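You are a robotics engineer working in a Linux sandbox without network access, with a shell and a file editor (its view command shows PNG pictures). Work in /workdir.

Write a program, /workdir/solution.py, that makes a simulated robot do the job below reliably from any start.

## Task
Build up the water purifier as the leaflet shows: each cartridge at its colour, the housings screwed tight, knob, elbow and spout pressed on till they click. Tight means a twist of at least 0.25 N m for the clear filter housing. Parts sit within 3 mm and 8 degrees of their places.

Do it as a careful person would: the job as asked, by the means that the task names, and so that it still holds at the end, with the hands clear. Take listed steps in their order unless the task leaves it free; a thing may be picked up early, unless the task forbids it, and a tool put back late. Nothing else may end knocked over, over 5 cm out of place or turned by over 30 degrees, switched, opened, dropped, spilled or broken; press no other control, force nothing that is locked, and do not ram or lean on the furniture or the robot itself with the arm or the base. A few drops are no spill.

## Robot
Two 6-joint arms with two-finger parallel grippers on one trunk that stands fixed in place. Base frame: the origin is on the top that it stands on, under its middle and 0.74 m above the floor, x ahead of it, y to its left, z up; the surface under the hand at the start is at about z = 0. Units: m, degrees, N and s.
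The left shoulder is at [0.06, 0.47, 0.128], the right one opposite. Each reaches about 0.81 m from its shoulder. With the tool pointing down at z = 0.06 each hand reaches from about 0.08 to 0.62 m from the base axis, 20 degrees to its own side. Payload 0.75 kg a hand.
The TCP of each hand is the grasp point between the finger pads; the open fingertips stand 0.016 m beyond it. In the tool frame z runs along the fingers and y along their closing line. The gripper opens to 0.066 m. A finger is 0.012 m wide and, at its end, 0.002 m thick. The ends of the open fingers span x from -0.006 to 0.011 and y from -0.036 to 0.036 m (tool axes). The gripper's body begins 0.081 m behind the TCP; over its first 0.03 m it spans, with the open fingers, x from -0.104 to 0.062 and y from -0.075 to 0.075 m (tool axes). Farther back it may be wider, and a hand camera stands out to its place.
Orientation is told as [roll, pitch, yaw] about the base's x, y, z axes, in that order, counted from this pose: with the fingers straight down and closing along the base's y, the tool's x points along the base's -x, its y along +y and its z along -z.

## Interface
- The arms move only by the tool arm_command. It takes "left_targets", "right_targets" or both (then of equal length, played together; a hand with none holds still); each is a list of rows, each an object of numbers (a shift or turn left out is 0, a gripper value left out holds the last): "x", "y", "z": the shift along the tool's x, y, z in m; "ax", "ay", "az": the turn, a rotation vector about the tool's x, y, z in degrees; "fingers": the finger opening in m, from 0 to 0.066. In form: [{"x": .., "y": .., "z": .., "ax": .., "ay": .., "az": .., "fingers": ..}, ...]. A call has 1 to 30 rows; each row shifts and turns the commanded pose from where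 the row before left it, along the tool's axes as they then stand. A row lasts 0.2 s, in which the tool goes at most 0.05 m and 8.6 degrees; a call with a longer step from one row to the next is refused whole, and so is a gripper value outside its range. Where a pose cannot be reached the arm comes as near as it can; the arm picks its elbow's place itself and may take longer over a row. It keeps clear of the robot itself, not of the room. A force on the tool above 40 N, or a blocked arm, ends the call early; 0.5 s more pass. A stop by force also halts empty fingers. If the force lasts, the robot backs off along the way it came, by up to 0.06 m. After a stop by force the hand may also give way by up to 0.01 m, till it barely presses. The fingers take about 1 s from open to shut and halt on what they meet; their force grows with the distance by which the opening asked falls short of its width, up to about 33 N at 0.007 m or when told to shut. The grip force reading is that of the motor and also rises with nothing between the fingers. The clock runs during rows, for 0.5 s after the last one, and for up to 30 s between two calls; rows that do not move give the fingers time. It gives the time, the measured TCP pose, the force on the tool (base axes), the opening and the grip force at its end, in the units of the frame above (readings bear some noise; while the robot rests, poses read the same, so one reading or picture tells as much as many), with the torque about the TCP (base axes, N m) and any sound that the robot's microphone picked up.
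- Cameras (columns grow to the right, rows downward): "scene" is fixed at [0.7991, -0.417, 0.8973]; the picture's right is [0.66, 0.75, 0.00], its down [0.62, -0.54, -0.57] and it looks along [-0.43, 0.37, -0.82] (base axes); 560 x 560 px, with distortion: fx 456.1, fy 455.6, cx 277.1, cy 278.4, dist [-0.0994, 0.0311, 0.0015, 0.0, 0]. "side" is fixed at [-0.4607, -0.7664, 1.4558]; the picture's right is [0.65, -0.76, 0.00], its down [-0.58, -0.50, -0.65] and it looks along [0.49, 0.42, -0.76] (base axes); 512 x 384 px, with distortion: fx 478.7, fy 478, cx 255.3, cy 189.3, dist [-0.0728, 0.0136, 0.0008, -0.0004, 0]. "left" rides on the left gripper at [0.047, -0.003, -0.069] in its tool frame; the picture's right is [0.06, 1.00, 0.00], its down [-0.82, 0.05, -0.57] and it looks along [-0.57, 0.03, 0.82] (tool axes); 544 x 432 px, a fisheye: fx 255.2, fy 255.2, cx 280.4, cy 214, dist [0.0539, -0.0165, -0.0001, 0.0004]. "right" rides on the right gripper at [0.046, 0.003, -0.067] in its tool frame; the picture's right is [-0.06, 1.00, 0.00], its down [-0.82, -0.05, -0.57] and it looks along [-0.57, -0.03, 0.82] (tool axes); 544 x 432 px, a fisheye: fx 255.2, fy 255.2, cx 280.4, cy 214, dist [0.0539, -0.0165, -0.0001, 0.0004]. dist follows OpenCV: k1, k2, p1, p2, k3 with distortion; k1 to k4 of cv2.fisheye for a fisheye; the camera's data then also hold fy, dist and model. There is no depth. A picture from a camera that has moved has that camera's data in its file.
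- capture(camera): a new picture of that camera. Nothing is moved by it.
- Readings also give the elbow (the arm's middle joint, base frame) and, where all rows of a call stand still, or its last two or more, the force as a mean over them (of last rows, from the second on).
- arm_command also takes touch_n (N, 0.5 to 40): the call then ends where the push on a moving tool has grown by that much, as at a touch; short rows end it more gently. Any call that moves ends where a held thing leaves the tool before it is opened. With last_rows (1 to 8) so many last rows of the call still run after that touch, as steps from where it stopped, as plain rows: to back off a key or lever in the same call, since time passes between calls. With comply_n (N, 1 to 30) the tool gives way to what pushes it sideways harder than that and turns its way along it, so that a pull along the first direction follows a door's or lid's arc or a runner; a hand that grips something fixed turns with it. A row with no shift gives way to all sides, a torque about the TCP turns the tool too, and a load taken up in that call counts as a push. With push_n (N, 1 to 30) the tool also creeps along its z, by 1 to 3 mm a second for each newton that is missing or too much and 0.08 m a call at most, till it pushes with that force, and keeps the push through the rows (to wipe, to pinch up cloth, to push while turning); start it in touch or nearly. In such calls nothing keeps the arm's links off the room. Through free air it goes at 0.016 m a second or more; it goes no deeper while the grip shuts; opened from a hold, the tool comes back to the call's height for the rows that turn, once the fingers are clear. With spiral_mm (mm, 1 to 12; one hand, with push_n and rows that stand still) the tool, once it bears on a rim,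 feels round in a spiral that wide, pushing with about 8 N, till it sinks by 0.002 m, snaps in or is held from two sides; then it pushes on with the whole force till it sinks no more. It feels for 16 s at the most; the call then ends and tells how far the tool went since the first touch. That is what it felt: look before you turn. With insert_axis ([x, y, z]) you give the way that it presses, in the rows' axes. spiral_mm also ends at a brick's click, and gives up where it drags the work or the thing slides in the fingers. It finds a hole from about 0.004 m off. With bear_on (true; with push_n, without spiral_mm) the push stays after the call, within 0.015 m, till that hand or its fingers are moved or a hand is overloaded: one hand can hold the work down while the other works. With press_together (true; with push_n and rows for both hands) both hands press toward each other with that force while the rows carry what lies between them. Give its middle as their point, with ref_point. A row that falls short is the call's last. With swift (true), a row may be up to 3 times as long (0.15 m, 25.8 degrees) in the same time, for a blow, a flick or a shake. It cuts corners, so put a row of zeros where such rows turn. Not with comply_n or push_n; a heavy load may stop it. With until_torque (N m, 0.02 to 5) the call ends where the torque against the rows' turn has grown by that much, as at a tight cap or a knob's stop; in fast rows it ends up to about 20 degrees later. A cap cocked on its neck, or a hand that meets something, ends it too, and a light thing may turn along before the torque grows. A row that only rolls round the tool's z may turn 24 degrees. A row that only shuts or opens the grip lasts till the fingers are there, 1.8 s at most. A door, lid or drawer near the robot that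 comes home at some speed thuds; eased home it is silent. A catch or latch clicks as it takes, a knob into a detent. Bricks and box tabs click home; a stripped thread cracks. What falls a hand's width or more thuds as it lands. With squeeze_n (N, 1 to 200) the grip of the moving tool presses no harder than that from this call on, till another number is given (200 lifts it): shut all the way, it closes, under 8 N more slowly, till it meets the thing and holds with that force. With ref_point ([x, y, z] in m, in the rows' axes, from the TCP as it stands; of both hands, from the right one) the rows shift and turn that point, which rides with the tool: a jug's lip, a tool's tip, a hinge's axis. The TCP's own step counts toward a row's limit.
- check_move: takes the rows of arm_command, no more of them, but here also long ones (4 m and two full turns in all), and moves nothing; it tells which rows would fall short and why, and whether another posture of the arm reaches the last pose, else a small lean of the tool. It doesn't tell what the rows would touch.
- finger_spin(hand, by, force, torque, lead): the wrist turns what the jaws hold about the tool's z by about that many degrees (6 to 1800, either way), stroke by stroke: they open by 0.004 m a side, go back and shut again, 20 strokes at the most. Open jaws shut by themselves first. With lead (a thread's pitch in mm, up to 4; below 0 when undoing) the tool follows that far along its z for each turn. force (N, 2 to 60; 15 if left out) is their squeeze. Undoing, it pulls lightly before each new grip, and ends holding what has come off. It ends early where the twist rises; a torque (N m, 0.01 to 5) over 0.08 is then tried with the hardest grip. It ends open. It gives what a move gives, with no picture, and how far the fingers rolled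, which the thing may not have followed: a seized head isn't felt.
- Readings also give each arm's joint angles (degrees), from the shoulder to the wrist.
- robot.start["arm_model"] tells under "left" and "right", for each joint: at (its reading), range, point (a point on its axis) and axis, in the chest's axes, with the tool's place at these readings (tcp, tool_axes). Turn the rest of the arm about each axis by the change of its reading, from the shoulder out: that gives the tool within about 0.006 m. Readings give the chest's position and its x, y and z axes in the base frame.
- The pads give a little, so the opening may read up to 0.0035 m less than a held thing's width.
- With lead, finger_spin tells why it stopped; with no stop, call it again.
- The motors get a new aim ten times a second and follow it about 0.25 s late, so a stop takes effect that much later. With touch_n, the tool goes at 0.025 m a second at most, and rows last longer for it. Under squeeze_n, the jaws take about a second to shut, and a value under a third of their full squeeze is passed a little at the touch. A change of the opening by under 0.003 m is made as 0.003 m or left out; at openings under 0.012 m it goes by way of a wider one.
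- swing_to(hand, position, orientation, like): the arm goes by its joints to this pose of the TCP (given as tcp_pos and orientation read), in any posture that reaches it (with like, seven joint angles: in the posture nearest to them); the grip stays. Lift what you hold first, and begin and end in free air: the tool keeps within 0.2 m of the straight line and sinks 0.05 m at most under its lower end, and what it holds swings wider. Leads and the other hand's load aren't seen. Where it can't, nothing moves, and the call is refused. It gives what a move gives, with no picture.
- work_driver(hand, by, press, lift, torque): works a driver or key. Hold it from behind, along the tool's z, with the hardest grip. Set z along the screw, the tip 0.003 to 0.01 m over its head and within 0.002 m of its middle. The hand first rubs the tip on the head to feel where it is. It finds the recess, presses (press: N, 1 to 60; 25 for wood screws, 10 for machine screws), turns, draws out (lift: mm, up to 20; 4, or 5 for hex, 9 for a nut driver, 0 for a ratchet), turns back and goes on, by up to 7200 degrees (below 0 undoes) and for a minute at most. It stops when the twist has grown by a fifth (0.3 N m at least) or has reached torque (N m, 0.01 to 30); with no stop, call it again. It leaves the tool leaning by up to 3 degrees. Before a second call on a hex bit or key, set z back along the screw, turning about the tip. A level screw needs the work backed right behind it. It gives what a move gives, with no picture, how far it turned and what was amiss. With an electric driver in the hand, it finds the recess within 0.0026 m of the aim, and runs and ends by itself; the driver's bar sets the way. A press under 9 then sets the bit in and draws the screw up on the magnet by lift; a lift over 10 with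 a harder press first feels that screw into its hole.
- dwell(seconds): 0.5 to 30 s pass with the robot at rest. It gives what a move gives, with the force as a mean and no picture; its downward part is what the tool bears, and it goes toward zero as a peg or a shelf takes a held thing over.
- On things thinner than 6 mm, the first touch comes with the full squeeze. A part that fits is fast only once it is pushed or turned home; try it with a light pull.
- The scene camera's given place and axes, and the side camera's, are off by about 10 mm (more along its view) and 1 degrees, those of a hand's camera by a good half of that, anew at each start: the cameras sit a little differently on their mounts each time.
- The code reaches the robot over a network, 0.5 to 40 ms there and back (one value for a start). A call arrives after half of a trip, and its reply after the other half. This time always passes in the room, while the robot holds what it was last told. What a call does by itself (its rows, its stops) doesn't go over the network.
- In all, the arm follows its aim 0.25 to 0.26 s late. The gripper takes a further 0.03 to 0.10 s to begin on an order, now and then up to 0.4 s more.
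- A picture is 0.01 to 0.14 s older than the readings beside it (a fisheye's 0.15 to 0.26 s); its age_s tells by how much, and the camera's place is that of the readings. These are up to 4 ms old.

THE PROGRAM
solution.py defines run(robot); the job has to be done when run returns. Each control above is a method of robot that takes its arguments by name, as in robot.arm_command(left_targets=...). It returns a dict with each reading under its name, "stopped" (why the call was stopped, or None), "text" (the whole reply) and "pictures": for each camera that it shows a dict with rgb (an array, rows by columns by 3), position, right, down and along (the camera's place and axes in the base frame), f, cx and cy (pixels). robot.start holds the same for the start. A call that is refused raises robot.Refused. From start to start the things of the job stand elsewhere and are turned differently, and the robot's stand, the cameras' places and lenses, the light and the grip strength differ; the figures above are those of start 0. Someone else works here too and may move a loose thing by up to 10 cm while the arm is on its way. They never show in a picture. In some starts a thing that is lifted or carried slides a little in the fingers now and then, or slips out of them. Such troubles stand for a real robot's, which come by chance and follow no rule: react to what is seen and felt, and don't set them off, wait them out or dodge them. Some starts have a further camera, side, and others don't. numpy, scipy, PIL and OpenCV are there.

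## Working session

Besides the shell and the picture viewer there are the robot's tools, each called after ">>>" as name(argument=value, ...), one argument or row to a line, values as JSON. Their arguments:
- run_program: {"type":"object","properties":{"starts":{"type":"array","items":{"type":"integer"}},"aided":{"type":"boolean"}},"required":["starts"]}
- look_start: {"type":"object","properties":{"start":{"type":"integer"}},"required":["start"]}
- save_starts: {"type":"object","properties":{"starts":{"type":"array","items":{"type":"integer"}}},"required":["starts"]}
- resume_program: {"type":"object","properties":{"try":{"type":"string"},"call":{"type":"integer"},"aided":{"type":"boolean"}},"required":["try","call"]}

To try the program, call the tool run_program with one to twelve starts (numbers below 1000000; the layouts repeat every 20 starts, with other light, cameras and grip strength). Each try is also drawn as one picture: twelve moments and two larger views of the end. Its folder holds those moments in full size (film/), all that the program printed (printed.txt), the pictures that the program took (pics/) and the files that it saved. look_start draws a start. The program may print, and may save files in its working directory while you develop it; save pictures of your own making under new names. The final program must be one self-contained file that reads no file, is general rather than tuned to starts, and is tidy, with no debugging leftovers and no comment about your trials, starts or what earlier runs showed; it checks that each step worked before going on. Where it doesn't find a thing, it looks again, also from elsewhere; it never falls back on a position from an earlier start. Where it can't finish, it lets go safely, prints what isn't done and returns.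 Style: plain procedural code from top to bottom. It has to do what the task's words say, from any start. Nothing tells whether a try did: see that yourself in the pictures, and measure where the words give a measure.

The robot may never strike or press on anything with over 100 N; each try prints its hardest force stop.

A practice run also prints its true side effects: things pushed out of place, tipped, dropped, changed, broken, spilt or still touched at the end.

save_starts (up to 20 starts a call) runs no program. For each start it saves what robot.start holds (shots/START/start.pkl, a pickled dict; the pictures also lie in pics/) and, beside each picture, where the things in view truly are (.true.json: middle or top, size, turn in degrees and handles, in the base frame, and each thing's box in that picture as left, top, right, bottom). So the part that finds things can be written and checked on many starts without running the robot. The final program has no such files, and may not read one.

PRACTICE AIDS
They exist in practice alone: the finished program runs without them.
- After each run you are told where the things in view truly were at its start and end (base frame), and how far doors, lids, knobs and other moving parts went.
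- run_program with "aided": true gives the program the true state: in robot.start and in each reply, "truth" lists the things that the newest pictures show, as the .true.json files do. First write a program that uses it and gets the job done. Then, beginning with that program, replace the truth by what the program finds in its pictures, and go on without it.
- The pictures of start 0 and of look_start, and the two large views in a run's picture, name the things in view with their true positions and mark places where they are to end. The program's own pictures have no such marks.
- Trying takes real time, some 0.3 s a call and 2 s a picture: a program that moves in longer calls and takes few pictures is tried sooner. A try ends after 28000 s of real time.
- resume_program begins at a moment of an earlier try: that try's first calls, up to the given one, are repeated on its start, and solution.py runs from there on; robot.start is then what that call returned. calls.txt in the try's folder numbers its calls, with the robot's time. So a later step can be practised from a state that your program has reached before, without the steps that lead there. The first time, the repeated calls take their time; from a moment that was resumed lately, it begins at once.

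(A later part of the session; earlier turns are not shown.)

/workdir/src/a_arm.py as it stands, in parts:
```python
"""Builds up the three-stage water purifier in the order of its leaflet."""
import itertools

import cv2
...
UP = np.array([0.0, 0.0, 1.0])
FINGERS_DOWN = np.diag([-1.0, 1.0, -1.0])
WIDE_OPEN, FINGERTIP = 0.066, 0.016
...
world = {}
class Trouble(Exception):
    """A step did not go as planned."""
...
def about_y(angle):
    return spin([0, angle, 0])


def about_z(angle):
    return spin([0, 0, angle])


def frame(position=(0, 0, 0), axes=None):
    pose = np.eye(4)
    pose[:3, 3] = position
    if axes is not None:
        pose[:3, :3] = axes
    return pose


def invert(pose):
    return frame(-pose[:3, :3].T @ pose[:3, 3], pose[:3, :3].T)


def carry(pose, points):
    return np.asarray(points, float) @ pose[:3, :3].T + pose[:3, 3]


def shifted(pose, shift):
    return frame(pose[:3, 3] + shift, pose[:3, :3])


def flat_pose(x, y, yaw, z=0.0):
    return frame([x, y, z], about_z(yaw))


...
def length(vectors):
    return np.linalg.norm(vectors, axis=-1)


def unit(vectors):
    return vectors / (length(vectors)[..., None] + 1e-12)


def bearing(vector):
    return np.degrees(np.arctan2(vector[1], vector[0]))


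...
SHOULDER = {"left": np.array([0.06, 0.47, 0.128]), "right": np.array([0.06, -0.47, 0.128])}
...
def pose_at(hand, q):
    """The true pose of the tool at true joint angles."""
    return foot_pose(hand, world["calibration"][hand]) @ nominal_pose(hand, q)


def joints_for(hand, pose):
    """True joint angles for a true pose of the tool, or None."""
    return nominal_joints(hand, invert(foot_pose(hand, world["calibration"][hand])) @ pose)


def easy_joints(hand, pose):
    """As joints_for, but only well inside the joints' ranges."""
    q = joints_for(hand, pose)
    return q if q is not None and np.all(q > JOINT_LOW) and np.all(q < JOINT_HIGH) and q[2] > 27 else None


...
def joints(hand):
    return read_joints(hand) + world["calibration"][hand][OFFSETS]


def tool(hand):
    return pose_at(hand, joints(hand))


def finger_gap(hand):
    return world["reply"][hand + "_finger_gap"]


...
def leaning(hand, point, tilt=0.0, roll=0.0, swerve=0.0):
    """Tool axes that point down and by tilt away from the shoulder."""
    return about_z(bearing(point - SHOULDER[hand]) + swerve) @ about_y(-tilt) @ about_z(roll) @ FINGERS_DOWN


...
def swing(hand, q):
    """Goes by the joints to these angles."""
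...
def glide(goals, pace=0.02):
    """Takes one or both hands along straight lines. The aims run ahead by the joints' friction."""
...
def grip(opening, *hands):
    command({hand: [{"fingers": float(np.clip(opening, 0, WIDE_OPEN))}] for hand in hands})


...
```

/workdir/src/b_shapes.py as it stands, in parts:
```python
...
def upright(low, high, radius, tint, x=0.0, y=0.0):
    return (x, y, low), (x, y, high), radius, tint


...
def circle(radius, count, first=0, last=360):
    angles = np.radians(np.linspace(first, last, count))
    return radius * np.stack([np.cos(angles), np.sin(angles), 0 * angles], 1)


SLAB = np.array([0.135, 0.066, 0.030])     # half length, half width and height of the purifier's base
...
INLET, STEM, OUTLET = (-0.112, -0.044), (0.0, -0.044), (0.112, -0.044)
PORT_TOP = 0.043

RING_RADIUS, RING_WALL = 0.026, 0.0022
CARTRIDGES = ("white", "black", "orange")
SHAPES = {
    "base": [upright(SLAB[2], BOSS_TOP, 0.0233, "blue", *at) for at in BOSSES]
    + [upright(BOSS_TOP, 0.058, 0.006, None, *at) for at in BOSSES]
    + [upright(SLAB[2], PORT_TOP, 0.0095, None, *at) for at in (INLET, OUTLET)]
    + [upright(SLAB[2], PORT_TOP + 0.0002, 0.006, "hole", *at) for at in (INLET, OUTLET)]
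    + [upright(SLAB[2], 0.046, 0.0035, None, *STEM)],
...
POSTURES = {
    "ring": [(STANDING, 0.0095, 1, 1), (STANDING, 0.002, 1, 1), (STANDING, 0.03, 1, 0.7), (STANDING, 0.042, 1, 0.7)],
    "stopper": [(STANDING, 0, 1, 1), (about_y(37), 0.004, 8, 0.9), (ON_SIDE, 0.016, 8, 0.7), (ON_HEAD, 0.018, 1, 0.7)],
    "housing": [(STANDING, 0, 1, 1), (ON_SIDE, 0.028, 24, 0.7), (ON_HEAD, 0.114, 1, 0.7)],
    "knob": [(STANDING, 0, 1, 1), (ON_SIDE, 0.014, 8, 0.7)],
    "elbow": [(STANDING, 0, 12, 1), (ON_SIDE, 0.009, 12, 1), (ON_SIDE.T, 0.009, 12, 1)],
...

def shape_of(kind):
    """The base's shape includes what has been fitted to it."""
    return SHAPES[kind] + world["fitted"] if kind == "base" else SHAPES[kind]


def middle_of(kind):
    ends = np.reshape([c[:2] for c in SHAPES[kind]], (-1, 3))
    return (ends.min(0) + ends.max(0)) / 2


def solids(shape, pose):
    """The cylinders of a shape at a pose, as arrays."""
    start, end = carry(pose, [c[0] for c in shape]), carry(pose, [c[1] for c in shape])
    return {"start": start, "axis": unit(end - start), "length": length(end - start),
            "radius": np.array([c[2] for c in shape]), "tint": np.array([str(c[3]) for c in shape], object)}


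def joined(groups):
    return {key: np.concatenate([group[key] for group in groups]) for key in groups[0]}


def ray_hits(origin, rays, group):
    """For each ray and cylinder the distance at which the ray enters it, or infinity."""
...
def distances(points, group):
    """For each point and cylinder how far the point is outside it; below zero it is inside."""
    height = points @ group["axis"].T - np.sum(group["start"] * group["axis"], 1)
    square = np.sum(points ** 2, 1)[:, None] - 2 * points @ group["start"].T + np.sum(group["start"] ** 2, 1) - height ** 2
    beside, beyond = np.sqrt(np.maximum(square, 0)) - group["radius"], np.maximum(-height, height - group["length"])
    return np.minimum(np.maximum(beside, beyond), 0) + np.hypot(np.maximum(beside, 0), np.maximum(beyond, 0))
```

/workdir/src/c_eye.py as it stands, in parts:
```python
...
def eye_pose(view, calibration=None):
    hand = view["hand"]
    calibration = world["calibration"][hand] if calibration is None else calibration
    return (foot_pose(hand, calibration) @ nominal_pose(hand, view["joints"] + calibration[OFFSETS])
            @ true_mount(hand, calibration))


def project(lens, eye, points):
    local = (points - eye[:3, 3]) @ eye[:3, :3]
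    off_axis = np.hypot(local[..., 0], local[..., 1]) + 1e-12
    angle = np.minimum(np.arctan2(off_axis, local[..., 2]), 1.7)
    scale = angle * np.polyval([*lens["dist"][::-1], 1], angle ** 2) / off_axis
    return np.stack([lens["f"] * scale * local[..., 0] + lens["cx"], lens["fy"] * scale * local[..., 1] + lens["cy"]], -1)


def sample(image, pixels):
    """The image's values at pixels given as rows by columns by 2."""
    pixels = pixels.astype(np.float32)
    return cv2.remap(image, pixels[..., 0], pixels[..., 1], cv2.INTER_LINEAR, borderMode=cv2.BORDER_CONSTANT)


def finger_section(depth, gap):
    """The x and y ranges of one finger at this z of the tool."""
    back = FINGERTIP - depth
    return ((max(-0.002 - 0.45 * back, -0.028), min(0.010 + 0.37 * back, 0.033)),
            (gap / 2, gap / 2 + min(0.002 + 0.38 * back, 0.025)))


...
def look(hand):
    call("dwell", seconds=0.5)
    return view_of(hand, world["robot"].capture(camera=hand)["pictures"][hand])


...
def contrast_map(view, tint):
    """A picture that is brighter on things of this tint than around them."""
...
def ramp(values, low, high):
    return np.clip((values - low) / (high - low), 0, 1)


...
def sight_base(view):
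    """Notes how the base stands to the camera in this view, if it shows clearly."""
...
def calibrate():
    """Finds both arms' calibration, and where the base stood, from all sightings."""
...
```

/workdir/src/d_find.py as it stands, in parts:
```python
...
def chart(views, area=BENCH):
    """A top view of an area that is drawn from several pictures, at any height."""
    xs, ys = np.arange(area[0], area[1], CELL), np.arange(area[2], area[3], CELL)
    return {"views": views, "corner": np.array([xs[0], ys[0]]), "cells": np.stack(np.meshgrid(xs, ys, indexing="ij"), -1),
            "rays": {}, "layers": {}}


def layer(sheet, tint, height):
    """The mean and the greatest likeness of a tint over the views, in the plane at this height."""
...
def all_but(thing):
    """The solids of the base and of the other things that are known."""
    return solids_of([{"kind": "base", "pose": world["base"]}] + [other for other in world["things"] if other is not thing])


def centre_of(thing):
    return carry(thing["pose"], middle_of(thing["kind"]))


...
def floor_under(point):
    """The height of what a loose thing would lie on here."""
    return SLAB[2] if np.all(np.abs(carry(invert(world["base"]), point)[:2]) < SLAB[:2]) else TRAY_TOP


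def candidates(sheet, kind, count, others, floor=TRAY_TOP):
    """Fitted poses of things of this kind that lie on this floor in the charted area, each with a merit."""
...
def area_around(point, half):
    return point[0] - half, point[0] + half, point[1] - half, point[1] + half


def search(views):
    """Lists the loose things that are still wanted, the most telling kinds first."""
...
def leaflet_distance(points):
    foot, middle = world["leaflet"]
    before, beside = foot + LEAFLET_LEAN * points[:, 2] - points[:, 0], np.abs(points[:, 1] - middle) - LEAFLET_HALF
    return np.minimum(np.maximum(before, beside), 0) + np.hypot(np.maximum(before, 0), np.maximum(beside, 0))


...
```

```bash
cd /workdir && cat > src/e_room.py <<'E'


# ---------------------------------------------------------------- keeping clear

def box_points(*ranges):
    grid = np.stack(np.meshgrid(*(np.linspace(low, high, int((high - low) / 0.014) + 2) for low, high in ranges)), -1).reshape(-1, 3)
    return grid[np.any((grid == grid.min(0)) | (grid == grid.max(0)), 1)]


# Points on the gripper's rail, its camera, the block opposite and the wrist.
HAND_BODY = np.concatenate([box_points((-0.035, 0.028), (-0.075, 0.075), (-0.105, -0.081)),
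                            box_points((0.035, 0.062), (-0.01, 0.01), (-0.095, -0.072)),
                            box_points((-0.104, -0.06), (-0.025, 0.025), (-0.135, -0.081)),
                            *(circle(0.042, 13) + depth * UP for depth in np.arange(-0.12, -0.25, -0.02))])
FIXTURES = [upright(0, 0.8, 0.045, None)] + [upright(0, top, radius, None, *SHOULDER[hand][:2])
                                             for hand in HANDS for top, radius in ((0.025, 0.1), (0.15, 0.075))]
FLAT_RING = [upright(-RING_WALL, RING_WALL, RING_RADIUS + RING_WALL, None)]
RACK = [((-0.032, y, -0.005), (0.032, y, -0.005), 0.003, None) for y in (-0.009, 0.009)]
CRUISE = 0.17    # nothing on the table but the leaflet is as high


@functools.lru_cache(None)
def finger_points(gap):
    return np.array([(x, side * y, z) for z in (FINGERTIP, 0.011, 0.004, -0.006, -0.02, -0.035, -0.05, -0.065)
                     for xs, ys in [finger_section(z, gap)] for x in np.linspace(*xs, 3) for y in ys for side in (-1, 1)])


def hand_points(hand):
    """Points on the hand and on what it holds, in the tool's frame."""
    points = [HAND_BODY, finger_points(round(finger_gap(hand), 3))]
    if hand in world["held"]:
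        load = world["held"][hand]
        points += [carry(load["in_hand"], end + circle(radius, 9)) for *ends, radius, _ in SHAPES[load["kind"]] for end in ends]
    return np.concatenate(points)


def obstacles(without=None):
    groups = [solids(FIXTURES, np.eye(4)), solids(shape_of("base"), world["base"])]
    for thing in world["things"]:
        if thing is not without:
            groups.append(solids(FLAT_RING if thing["kind"] == "ring" else SHAPES[thing["kind"]], thing["pose"]))
        if thing.get("racked"):
            groups.append(solids(RACK, thing["pose"]))
    return joined(groups)


def clearance(points, group):
    """How far the points keep from the solids, the base's slab and the leaflet, up to 0.04 m."""
    near = distances(points[::11], group).min(0) < 0.06
    apart = distances(points, {key: values[near] for key, values in group.items()}).min(initial=0.04)
    over_slab = length(np.maximum(np.abs(carry(invert(world["base"]), points)) - SLAB, 0)).min()
    return min(apart, over_slab, leaflet_distance(points).min() - 0.004)


# ---------------------------------------------------------------- travelling

def nearest_hand(point):
    return min(HANDS, key=lambda hand: length(point - SHOULDER[hand]))


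def aloft(hand, q, level):
    """The joint angles after the hand has risen above the level: straight up while it can, then from the shoulder."""
    points = hand_points(hand)
    for _ in range(60):
        pose = pose_at(hand, q)
        if carry(pose, points)[:, 2].min() >= level:
            break
        higher = easy_joints(hand, shifted(pose, 0.005 * UP))
        q = higher if higher is not None and np.abs(higher - q).max() < 10 else q - [0, 1, 0, 0, 0, 0]
    return q


def way_is_free(hand, start, end, level, group):
    clouds = [carry(pose_at(hand, q), hand_points(hand)) for q in np.linspace(start, end, int(np.abs(end - start).max() / 5) + 2)]
    gaps = [clearance(cloud, group) for cloud in clouds]
    return min(cloud[:, 2].min() for cloud in clouds) > level and min(gaps) > min(0.025, 0.8 * gaps[0], 0.8 * gaps[-1])


def travel(hand, goal):
    """Goes to a pose in free air, if it is far then over everything on the table."""
    start, end, group = joints(hand), joints_for(hand, goal), obstacles()
    if end is None:
        raise Trouble(f"the {hand} hand does not reach there")
    low = min(carry(pose, hand_points(hand))[:, 2].min() for pose in (tool(hand), goal))
    if length(tool(hand)[:3, 3] - goal[:3, 3]) < 0.15 and way_is_free(hand, start, end, low - 0.012, group):
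        return swing(hand, end)
    for level, detour in itertools.product(CRUISE + np.array([0.005, 0.04, 0.08]), ([], [parking(hand)])):
        stops = [aloft(hand, start, level), *detour, aloft(hand, end, level)]
        if all(way_is_free(hand, a, b, CRUISE - 0.01, group) for a, b in zip(stops, stops[1:])):
            break
    else:
        raise Trouble(f"there is no free way for the {hand} hand")
    for before, q in zip([start, *stops], [*stops, end]):
        if np.abs(q - before).max() > 0.5:
            swing(hand, q)


def overhead(hand, turn, reach, height, tilt=0):
    """A pose over the table, so far from the shoulder and turned so far toward the other arm."""
    point = SHOULDER[hand] * [1, 1, 0] + about_z(turn if hand == "right" else -turn) @ [reach, 0, height]
    return frame(point, leaning(hand, point, tilt))


def parking(hand):
    return joints_for(hand, overhead(hand, 15, 0.25, 0.28))


def park(hand):
    if np.abs(joints(hand) - parking(hand)).max() > 3:
        travel(hand, pose_at(hand, parking(hand)))


def give_way_to(hand):
    """Parks the other hand."""
    park(HANDS[1 - HANDS.index(hand)])


def rise(hand, height):
    start = joints(hand)
    lowest = carry(tool(hand), hand_points(hand))[:, 2].min()
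    glide({hand: pose_at(hand, aloft(hand, start, lowest + height))}, 0.012)


# ---------------------------------------------------------------- looking around

# Poses for a look over the whole table, and other ones for a second look.
ROUNDS = [[(-5, 0.24, 0.28, 0), (-3, 0.38, 0.28, -5), (20, 0.41, 0.28, -5), (20, 0.30, 0.28, 0), (45, 0.26, 0.28, 0),
           (42, 0.42, 0.28, -3), (62, 0.43, 0.28, 0), (78, 0.32, 0.28, 0)],
          [(-25, 0.3, 0.25, -8), (-10, 0.45, 0.23, -12), (5, 0.22, 0.24, -22), (10, 0.34, 0.21, -8), (30, 0.44, 0.22, -10),
           (35, 0.33, 0.21, -8), (50, 0.22, 0.24, -22), (52, 0.5, 0.22, -8), (72, 0.42, 0.22, -10)]]


def survey(number):
    views = []
    for hand in HANDS:
        give_way_to(hand)
        grip(WIDE_OPEN, hand)
        for place in ROUNDS[number % len(ROUNDS)]:
            travel(hand, overhead(hand, *place))
            views.append(look(hand))
    return views


def viewpoints(hand, point, near, far, lowest):
    """Joint angles at which the camera has a free look at the point from such a distance."""
    chance, group, found = np.random.default_rng(len(world["decoys"])), obstacles(), []
    for _ in range(700):
        axes = leaning(hand, point, *chance.uniform([-35, -180, -70], [45, 180, 70]))
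        sight = unit(np.array([-0.15, chance.uniform(-0.3, 0.3), 1])) * chance.uniform(near, far)
        pose = frame(point - axes @ (sight + world["mount"][hand][:3, 3]), axes)
        q = easy_joints(hand, pose)
        if q is not None and q[4] > 25 and abs(q[3]) < 70:
            points = carry(pose, hand_points(hand))
            if points[:, 2].min() > lowest and clearance(points, group) > 0.025:
                found.append(q)
    if not found:
        raise Trouble(f"the {hand} hand has no way to look there")
    return np.array(found)


def calibrate_on_base(count):
    """Each hand looks at the base from postures that differ as much as may be."""
    world["stands"].append(world["base"])
    views = []
    for hand in HANDS:
        give_way_to(hand)
        postures = viewpoints(hand, carry(world["base"], [0, 0, 0.04]), 0.2, 0.33, CRUISE + 0.01)
        weighed, chosen = postures * [3, 2, 2, 1.5, 1.5, 0.35], [int(np.argmax(postures[:, 5]))]
        while len(chosen) < count:
            chosen.append(int(np.argmax(np.min(length(weighed[:, None] - weighed[chosen]), 1))))
        for q in sorted(postures[chosen], key=lambda q: q[5]):
            travel(hand, pose_at(hand, q))
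            views.append(look(hand))
            sight_base(views[-1])
    for hand in HANDS:
        if sum(seen["view"]["hand"] == hand and seen["stand"] == len(world["stands"]) - 1 for seen in world["sightings"]) < count / 2:
            raise Trouble("the base does not show where it was seen")
    calibrate()
    return views


def close_views(point, top, others):
    """Two close looks at a point from different sides."""
    hand = nearest_hand(point)
    give_way_to(hand)
    postures, views = viewpoints(hand, point, 0.16, 0.25, max(0.1, top + 0.03)), []
    eyes = np.array([(pose_at(hand, q) @ world["mount"][hand])[:3, 3] for q in postures])
    sights = unit(eyes - point)
    costs = 12 * length(eyes - point) + 3 * (1 - sights[:, 2]) + 3 * np.isfinite(ray_hits(point + 0.005 * UP, sights, others).min(1))
    for _ in range(2):
        best = np.argmin(costs + length((postures - joints(hand)) * [1, 1, 1, 1, 1, 0.5]) / 120)
        travel(hand, pose_at(hand, postures[best]))
        views.append(look(hand))
        costs += 4 * ramp(sights @ sights[best], 0.8, 0.95)
    return views


def extent(thing):
    """The heights of a thing's lowest and highest points."""
    own = solids(SHAPES[thing["kind"]], thing["pose"])
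    ends = np.stack([own["start"][:, 2], own["start"][:, 2] + own["axis"][:, 2] * own["length"]])
    bulge = own["radius"] * length(own["axis"][:, :2])
    return (ends - bulge).min(), (ends + bulge).max()


def rack_bearing(views, pose):
    """The direction of the bars under a ring, or None if there are none."""
    cells = np.dstack([*np.mgrid[-0.015:0.0151:0.001, -0.015:0.0151:0.001], np.full((31, 31), -0.003)]) + pose[:3, 3]
    along_x, along_y = np.gradient(np.mean([sample(contrast_map(view, "green"), project(view["lens"], eye_pose(view), cells))
                                            for view in views], 0))
    stripes = np.mean((along_x + 1j * along_y) ** 2)
    return np.degrees(np.angle(stripes)) / 2 + 90 if abs(stripes) > 15 else None


def examine(thing):
    """Finds out from near by how a thing lies. It may have been moved since it was seen."""
    kind, others = thing["kind"], all_but(thing)
    for _ in range(3):
        centre = centre_of(thing)
        views = close_views(centre, extent(thing)[1], others)
        sheet = chart(views, area_around(centre, 0.14))
        found = [{"pose": thing["pose"], "merit": 0.6}]
        for floor in {TRAY_TOP, floor_under(centre)}:
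            found += sorted(candidates(sheet, kind, 1, others, floor), key=lambda option: -option["merit"])[:4]
        found = [{**fit(kind, option["pose"], views, [0.004] * 3 + [8] * 3, (5, 3, 2, 2), others), "merit": option["merit"]}
                 for option in found]
        best = max(found, key=lambda option: option["share"] ** 3 * option["merit"] ** 0.3 * min(1, option["support"] / 40)
                   / (1 + length(option["pivot"] - centre) / 0.3))
        if best["share"] < LEAST_SHARE.get(kind, 0.6):
            break
        thing.update(pose=best["pose"], share=best["share"])
        if length(best["pivot"] - centre) < 0.04:
            bars = rack_bearing(views, thing["pose"]) if kind == "ring" else None
            thing["racked"] = bars is not None
            if thing["racked"]:
                thing["pose"] = thing["pose"] @ flat_pose(0, 0, bars - bearing(thing["pose"][:, 0]))
            return True
    return False


def locate(kind):
    """A loose thing of this kind, examined. Where none is known, the table is searched again."""
    for number in range(7):
        known = [thing for thing in world["things"] if thing["kind"] == kind]
        if not known:
            search(survey(number + 1))
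            continue
        thing = max(known, key=lambda thing: (-thing.get("failures", 0), thing["merit"]))
        if examine(thing):
            return thing
        forget(thing)
        world["decoys"].append((kind, centre_of(thing)))
    raise Trouble("it is not to be found")


def forget(thing):
    world["things"] = [other for other in world["things"] if other is not thing]
E
cat > src/f_plan.py <<'E'


# ---------------------------------------------------------------- planning grasps

def fan(point, width, angles, closing=0, depth=0.006, cost=0.0):
    """Grasps of a point with the fingers slanted by these angles about their closing line; a low camera is preferred."""
    slants = [about_z(closing) @ about_y(-angle) @ about_z(roll) @ FINGERS_DOWN for angle in angles for roll in (0, 180)]
    return [{"pose": frame(point - axes @ (0.003, 0, depth), axes), "point": np.array(point, float), "width": width,
             "cost": cost + 0.5 * max(0, axes[2, 0])} for axes in slants]


GRASPS = {
    "ring": fan((0, -RING_RADIUS, 0), 0.0044, (-20, 0, 20), depth=0.012) + fan((0, -RING_RADIUS, 0), 0.0044, (0,), depth=0.0145, cost=1),
    "stopper": fan((0, 0, 0.0135), 0.032, range(0, 181, 15), depth=0.008),
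    "housing": fan((0, 0, 0.082), 0.054, range(0, 76, 15)) + fan((0, 0, 0.06), 0.054, range(45, 151, 15), cost=0.2),
    "knob": fan((0, 0, 0.014), 0.028, range(0, 136, 15)),
    "elbow": fan((0, 0, 0.027), 0.018, range(-120, 121, 15), 90)
    + fan((0, -0.0095, 0.0265), 0.039, range(-120, 121, 15), depth=0.01, cost=0.3)
    + fan((0, -0.0095, 0.0265), 0.039, range(-75, 76, 15), depth=0.0135, cost=0.8),
    "spout": fan((0, 0, 0.09), 0.009, range(-45, 46, 15), 90, cost=0.3) + fan((0, 0, 0.06), 0.009, range(-60, 61, 15), 90)
    + fan((0, 0, 0.055), 0.009, range(-105, 106, 15), depth=0.012, cost=0.8),
    **{colour: fan((0, 0, 0.062), 0.038, range(0, 76, 15)) + fan((0, 0, 0.048), 0.038, range(45, 106, 15), cost=0.2)
       for colour in CARTRIDGES},
}
ROUND = ("ring", "stopper", "housing", "knob", *CARTRIDGES)
STOP_COST = 3.0


def turns_of(pose, step=15):
    return [pose @ flat_pose(0, 0, angle) for angle in range(0, 360, step)]


def equal_poses(kind, pose):
    """A round thing is the same however it is turned about its axis."""
    if kind not in ROUND:
        return [pose]
    across = np.cross(UP, pose[:3, 2])
    level = bearing(across @ pose[:3, :3]) - 90 if length(across) > 0.15 else 0
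    return turns_of(pose @ flat_pose(0, 0, level))


def posture_cost(hand, pose, lift):
    """How awkward a pose of the tool is for the arm, which must also reach above it."""
    tilt = np.degrees(np.arccos(np.clip(-pose[2, 2], -1, 1)))
    q = easy_joints(hand, pose) if tilt < 72 and abs(pose[2, 1]) < 0.45 else None
    if q is None or easy_joints(hand, shifted(pose, lift * UP)) is None:
        return np.inf
    return (tilt / 60) ** 2 + (q[3] / 110) ** 2 + (q[5] / 260) ** 2 + ramp(q[4], 30, 14) + 0.5 * ramp(q[2], 45, 27)


def crowding_cost(pose, gap, lift, group, floor=TRAY_TOP, own=None):
    """How near the hand comes to anything on its way straight down to a pose."""
    fingers = carry(pose, finger_points(round(gap, 3)))
    points = np.concatenate([carry(pose, HAND_BODY), fingers])
    if points[:len(HAND_BODY), 2].min() < floor + 0.012 or fingers[:, 2].min() < floor - 0.001:
        return np.inf
    points = np.concatenate([points, fingers + 0.012 * UP, points + lift / 2 * UP, points + lift * UP])
    free = clearance(points, group)
    if free < 0.0005 or (own is not None and distances(points, own).min() < 0.002):
        return np.inf
    return 0.005 / (free + 0.001) + max(0, floor + 0.003 - fingers[:, 2].min()) / 0.002


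def easiest(hand, poses, gap, lift, group, floor=TRAY_TOP, owns=None):
    """The cost and the number of the best among poses of the tool."""
    best = np.inf, 0
    for cost, number in sorted((posture_cost(hand, pose, lift), number) for number, pose in enumerate(poses)):
        if cost + 0.2 >= best[0]:
            break
        best = min(best, (cost + crowding_cost(poses[number], gap, lift, group, floor, owns and owns[number]), number))
    return best


def opening_for(grasp):
    return min(WIDE_OPEN, grasp["width"] + (0.016 if grasp["width"] > 0.006 else 0.01))


def holds(kind, place, group):
    """Adds to a place what each grasp of each hand costs there, and the thing's pose for it."""
    table = np.full((len(HANDS), len(GRASPS[kind]), 2), np.inf)
    owns = [solids(SHAPES[kind], pose) for pose in place["poses"]]
    for (side, hand), (number, grasp) in itertools.product(enumerate(HANDS), enumerate(GRASPS[kind])):
        if length(place["poses"][0][:2, 3] - SHOULDER[hand][:2]) < 0.76:
            table[side, number] = easiest(hand, [pose @ grasp["pose"] for pose in place["poses"]], opening_for(grasp),
                                          place["entry"] + 0.03, group, place.get("floor", TRAY_TOP), owns)
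    return {**place, "costs": table[..., 0] + [grasp["cost"] / 2 for grasp in GRASPS[kind]], "choices": table[..., 1]}


def free_spots(group):
    """For each hand, and for both, a place on the table that is bare and far from other things."""
    sheet, spots = world["sheet"], []
    bare = cv2.erode(layer(sheet, "plain", 0.002)[0], cv2.getStructuringElement(cv2.MORPH_ELLIPSE, (37, 37)))[::5, ::5].ravel()
    cells = np.column_stack([sheet["cells"][::5, ::5].reshape(-1, 2), np.full(len(bare), 0.02)])
    over_slab = length(np.maximum(np.abs(carry(invert(world["base"]), cells)) - SLAB, 0))
    space = np.minimum.reduce([distances(cells, group).min(1), over_slab, leaflet_distance(cells)])
    for wish in (0.36, 0.34), (0.36, -0.34), (0.4, 0):
        score = np.minimum(space, 0.1) + 0.1 * np.minimum(bare, 0.7) - 0.35 * length(cells[:, :2] - wish) - (space < 0.04)
        spots.append(cells[np.argmax(score)] * [1, 1, 0] + TRAY_TOP * UP)
    return spots


def stopping_places(kind, group):
    """Where a thing can be put down between two grasps."""
    places = []
    for spot, (axes, height, _, _) in itertools.product(free_spots(group), RESTING[kind]):
        for yaw in range(0, 360, 30 if axes[2, 2] < 0.5 else 360):
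            pose = frame(spot + height * UP, about_z(yaw) @ axes)
            places.append({"poses": equal_poses(kind, shifted(pose, -(pose[:3, :3] @ middle_of(kind)) * [1, 1, 0])), "entry": 0.01})
    if kind in ("elbow", "spout"):
        ports = [frame([*port, PLUG_SEAT + 0.003]) for port in ((INLET, OUTLET) if kind == "elbow" else (OUTLET,))]
        places += [{"poses": [world["base"] @ pose], "entry": 0.013, "on_base": True} for port in ports for pose in turns_of(port, 30)]
    return places


def plan(thing, goal):
    """The first leg of the cheapest way to bring a thing to its goal: hand, grasp, the thing's pose before and after."""
    kind, group = thing["kind"], obstacles(thing)
    lowest, highest = extent(thing)
    start = holds(kind, {"poses": equal_poses(kind, thing["pose"]), "entry": min(0.04, highest - lowest),
                         "floor": float(np.clip(lowest + 0.001, 0, TRAY_TOP))}, group)
    places = [holds(kind, goal, group)]
    if np.min(start["costs"] + places[0]["costs"]) > STOP_COST + 1:
        places += [holds(kind, place, group) for place in stopping_places(kind, group)]
    costs = np.array([place["costs"] for place in places])
    legs, to_go = np.min(costs[:, None] + costs, axis=(2, 3)), np.array([0] + [np.inf] * (len(places) - 1))
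    for _ in range(2):
        to_go[1:] = STOP_COST + np.min(legs + to_go, 1)[1:]
    totals = start["costs"] + costs + to_go[:, None, None]
    if not np.isfinite(totals.min()):
        raise Trouble("no hand can take it as it lies")
    where, side, number = np.unravel_index(np.argmin(totals), totals.shape)
    before, after = (place["poses"][int(place["choices"][side, number])] for place in (start, places[where]))
    return {"hand": HANDS[side], "grasp": GRASPS[kind][number], "before": before, "after": after, "final": where == 0,
            "entry": places[where]["entry"], "on_base": "on_base" in places[where], "cost": totals.min()}
E
python3 - <<'E'
s=open('/workdir/src/a_arm.py').read()
s=s.replace("import itertools\n","import functools\nimport itertools\n")
open('/workdir/src/a_arm.py','w').write(s)
s=open('/workdir/src/b_shapes.py').read()
s=s.replace("PORT_TOP = 0.043\n","PORT_TOP, PLUG_SEAT = 0.043, 0.029\n")
s=s.replace('''

def shape_of''','''RESTING = {"ring": POSTURES["ring"][1:2], "stopper": POSTURES["stopper"][::2], "elbow": POSTURES["elbow"][1:],
           "spout": POSTURES["spout"][1:], **{kind: POSTURES[kind][:2] for kind in ("housing", "knob", *CARTRIDGES)}}
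LEAST_SHARE = {"spout": 0.4, "housing": 0.45}    # of its outline that a thing must show; most must show more


def shape_of''',1)
open('/workdir/src/b_shapes.py','w').write(s)
E
grep -n -B3 -A6 RESTING src/b_shapes.py
```

```text
62-    "holder": [(STANDING, 0, 1, 1)],
63-    **{colour: [(STANDING, 0, 1, 1), (ON_SIDE, 0.019, 24, 0.7)] for colour in CARTRIDGES},
64-}
65:RESTING = {"ring": POSTURES["ring"][1:2], "stopper": POSTURES["stopper"][::2], "elbow": POSTURES["elbow"][1:],
66-           "spout": POSTURES["spout"][1:], **{kind: POSTURES[kind][:2] for kind in ("housing", "knob", *CARTRIDGES)}}
67-LEAST_SHARE = {"spout": 0.4, "housing": 0.45}    # of its outline that a thing must show; most must show more
68-
69-
70-def shape_of(kind):
71-    """The base's shape includes what has been fitted to it."""
```

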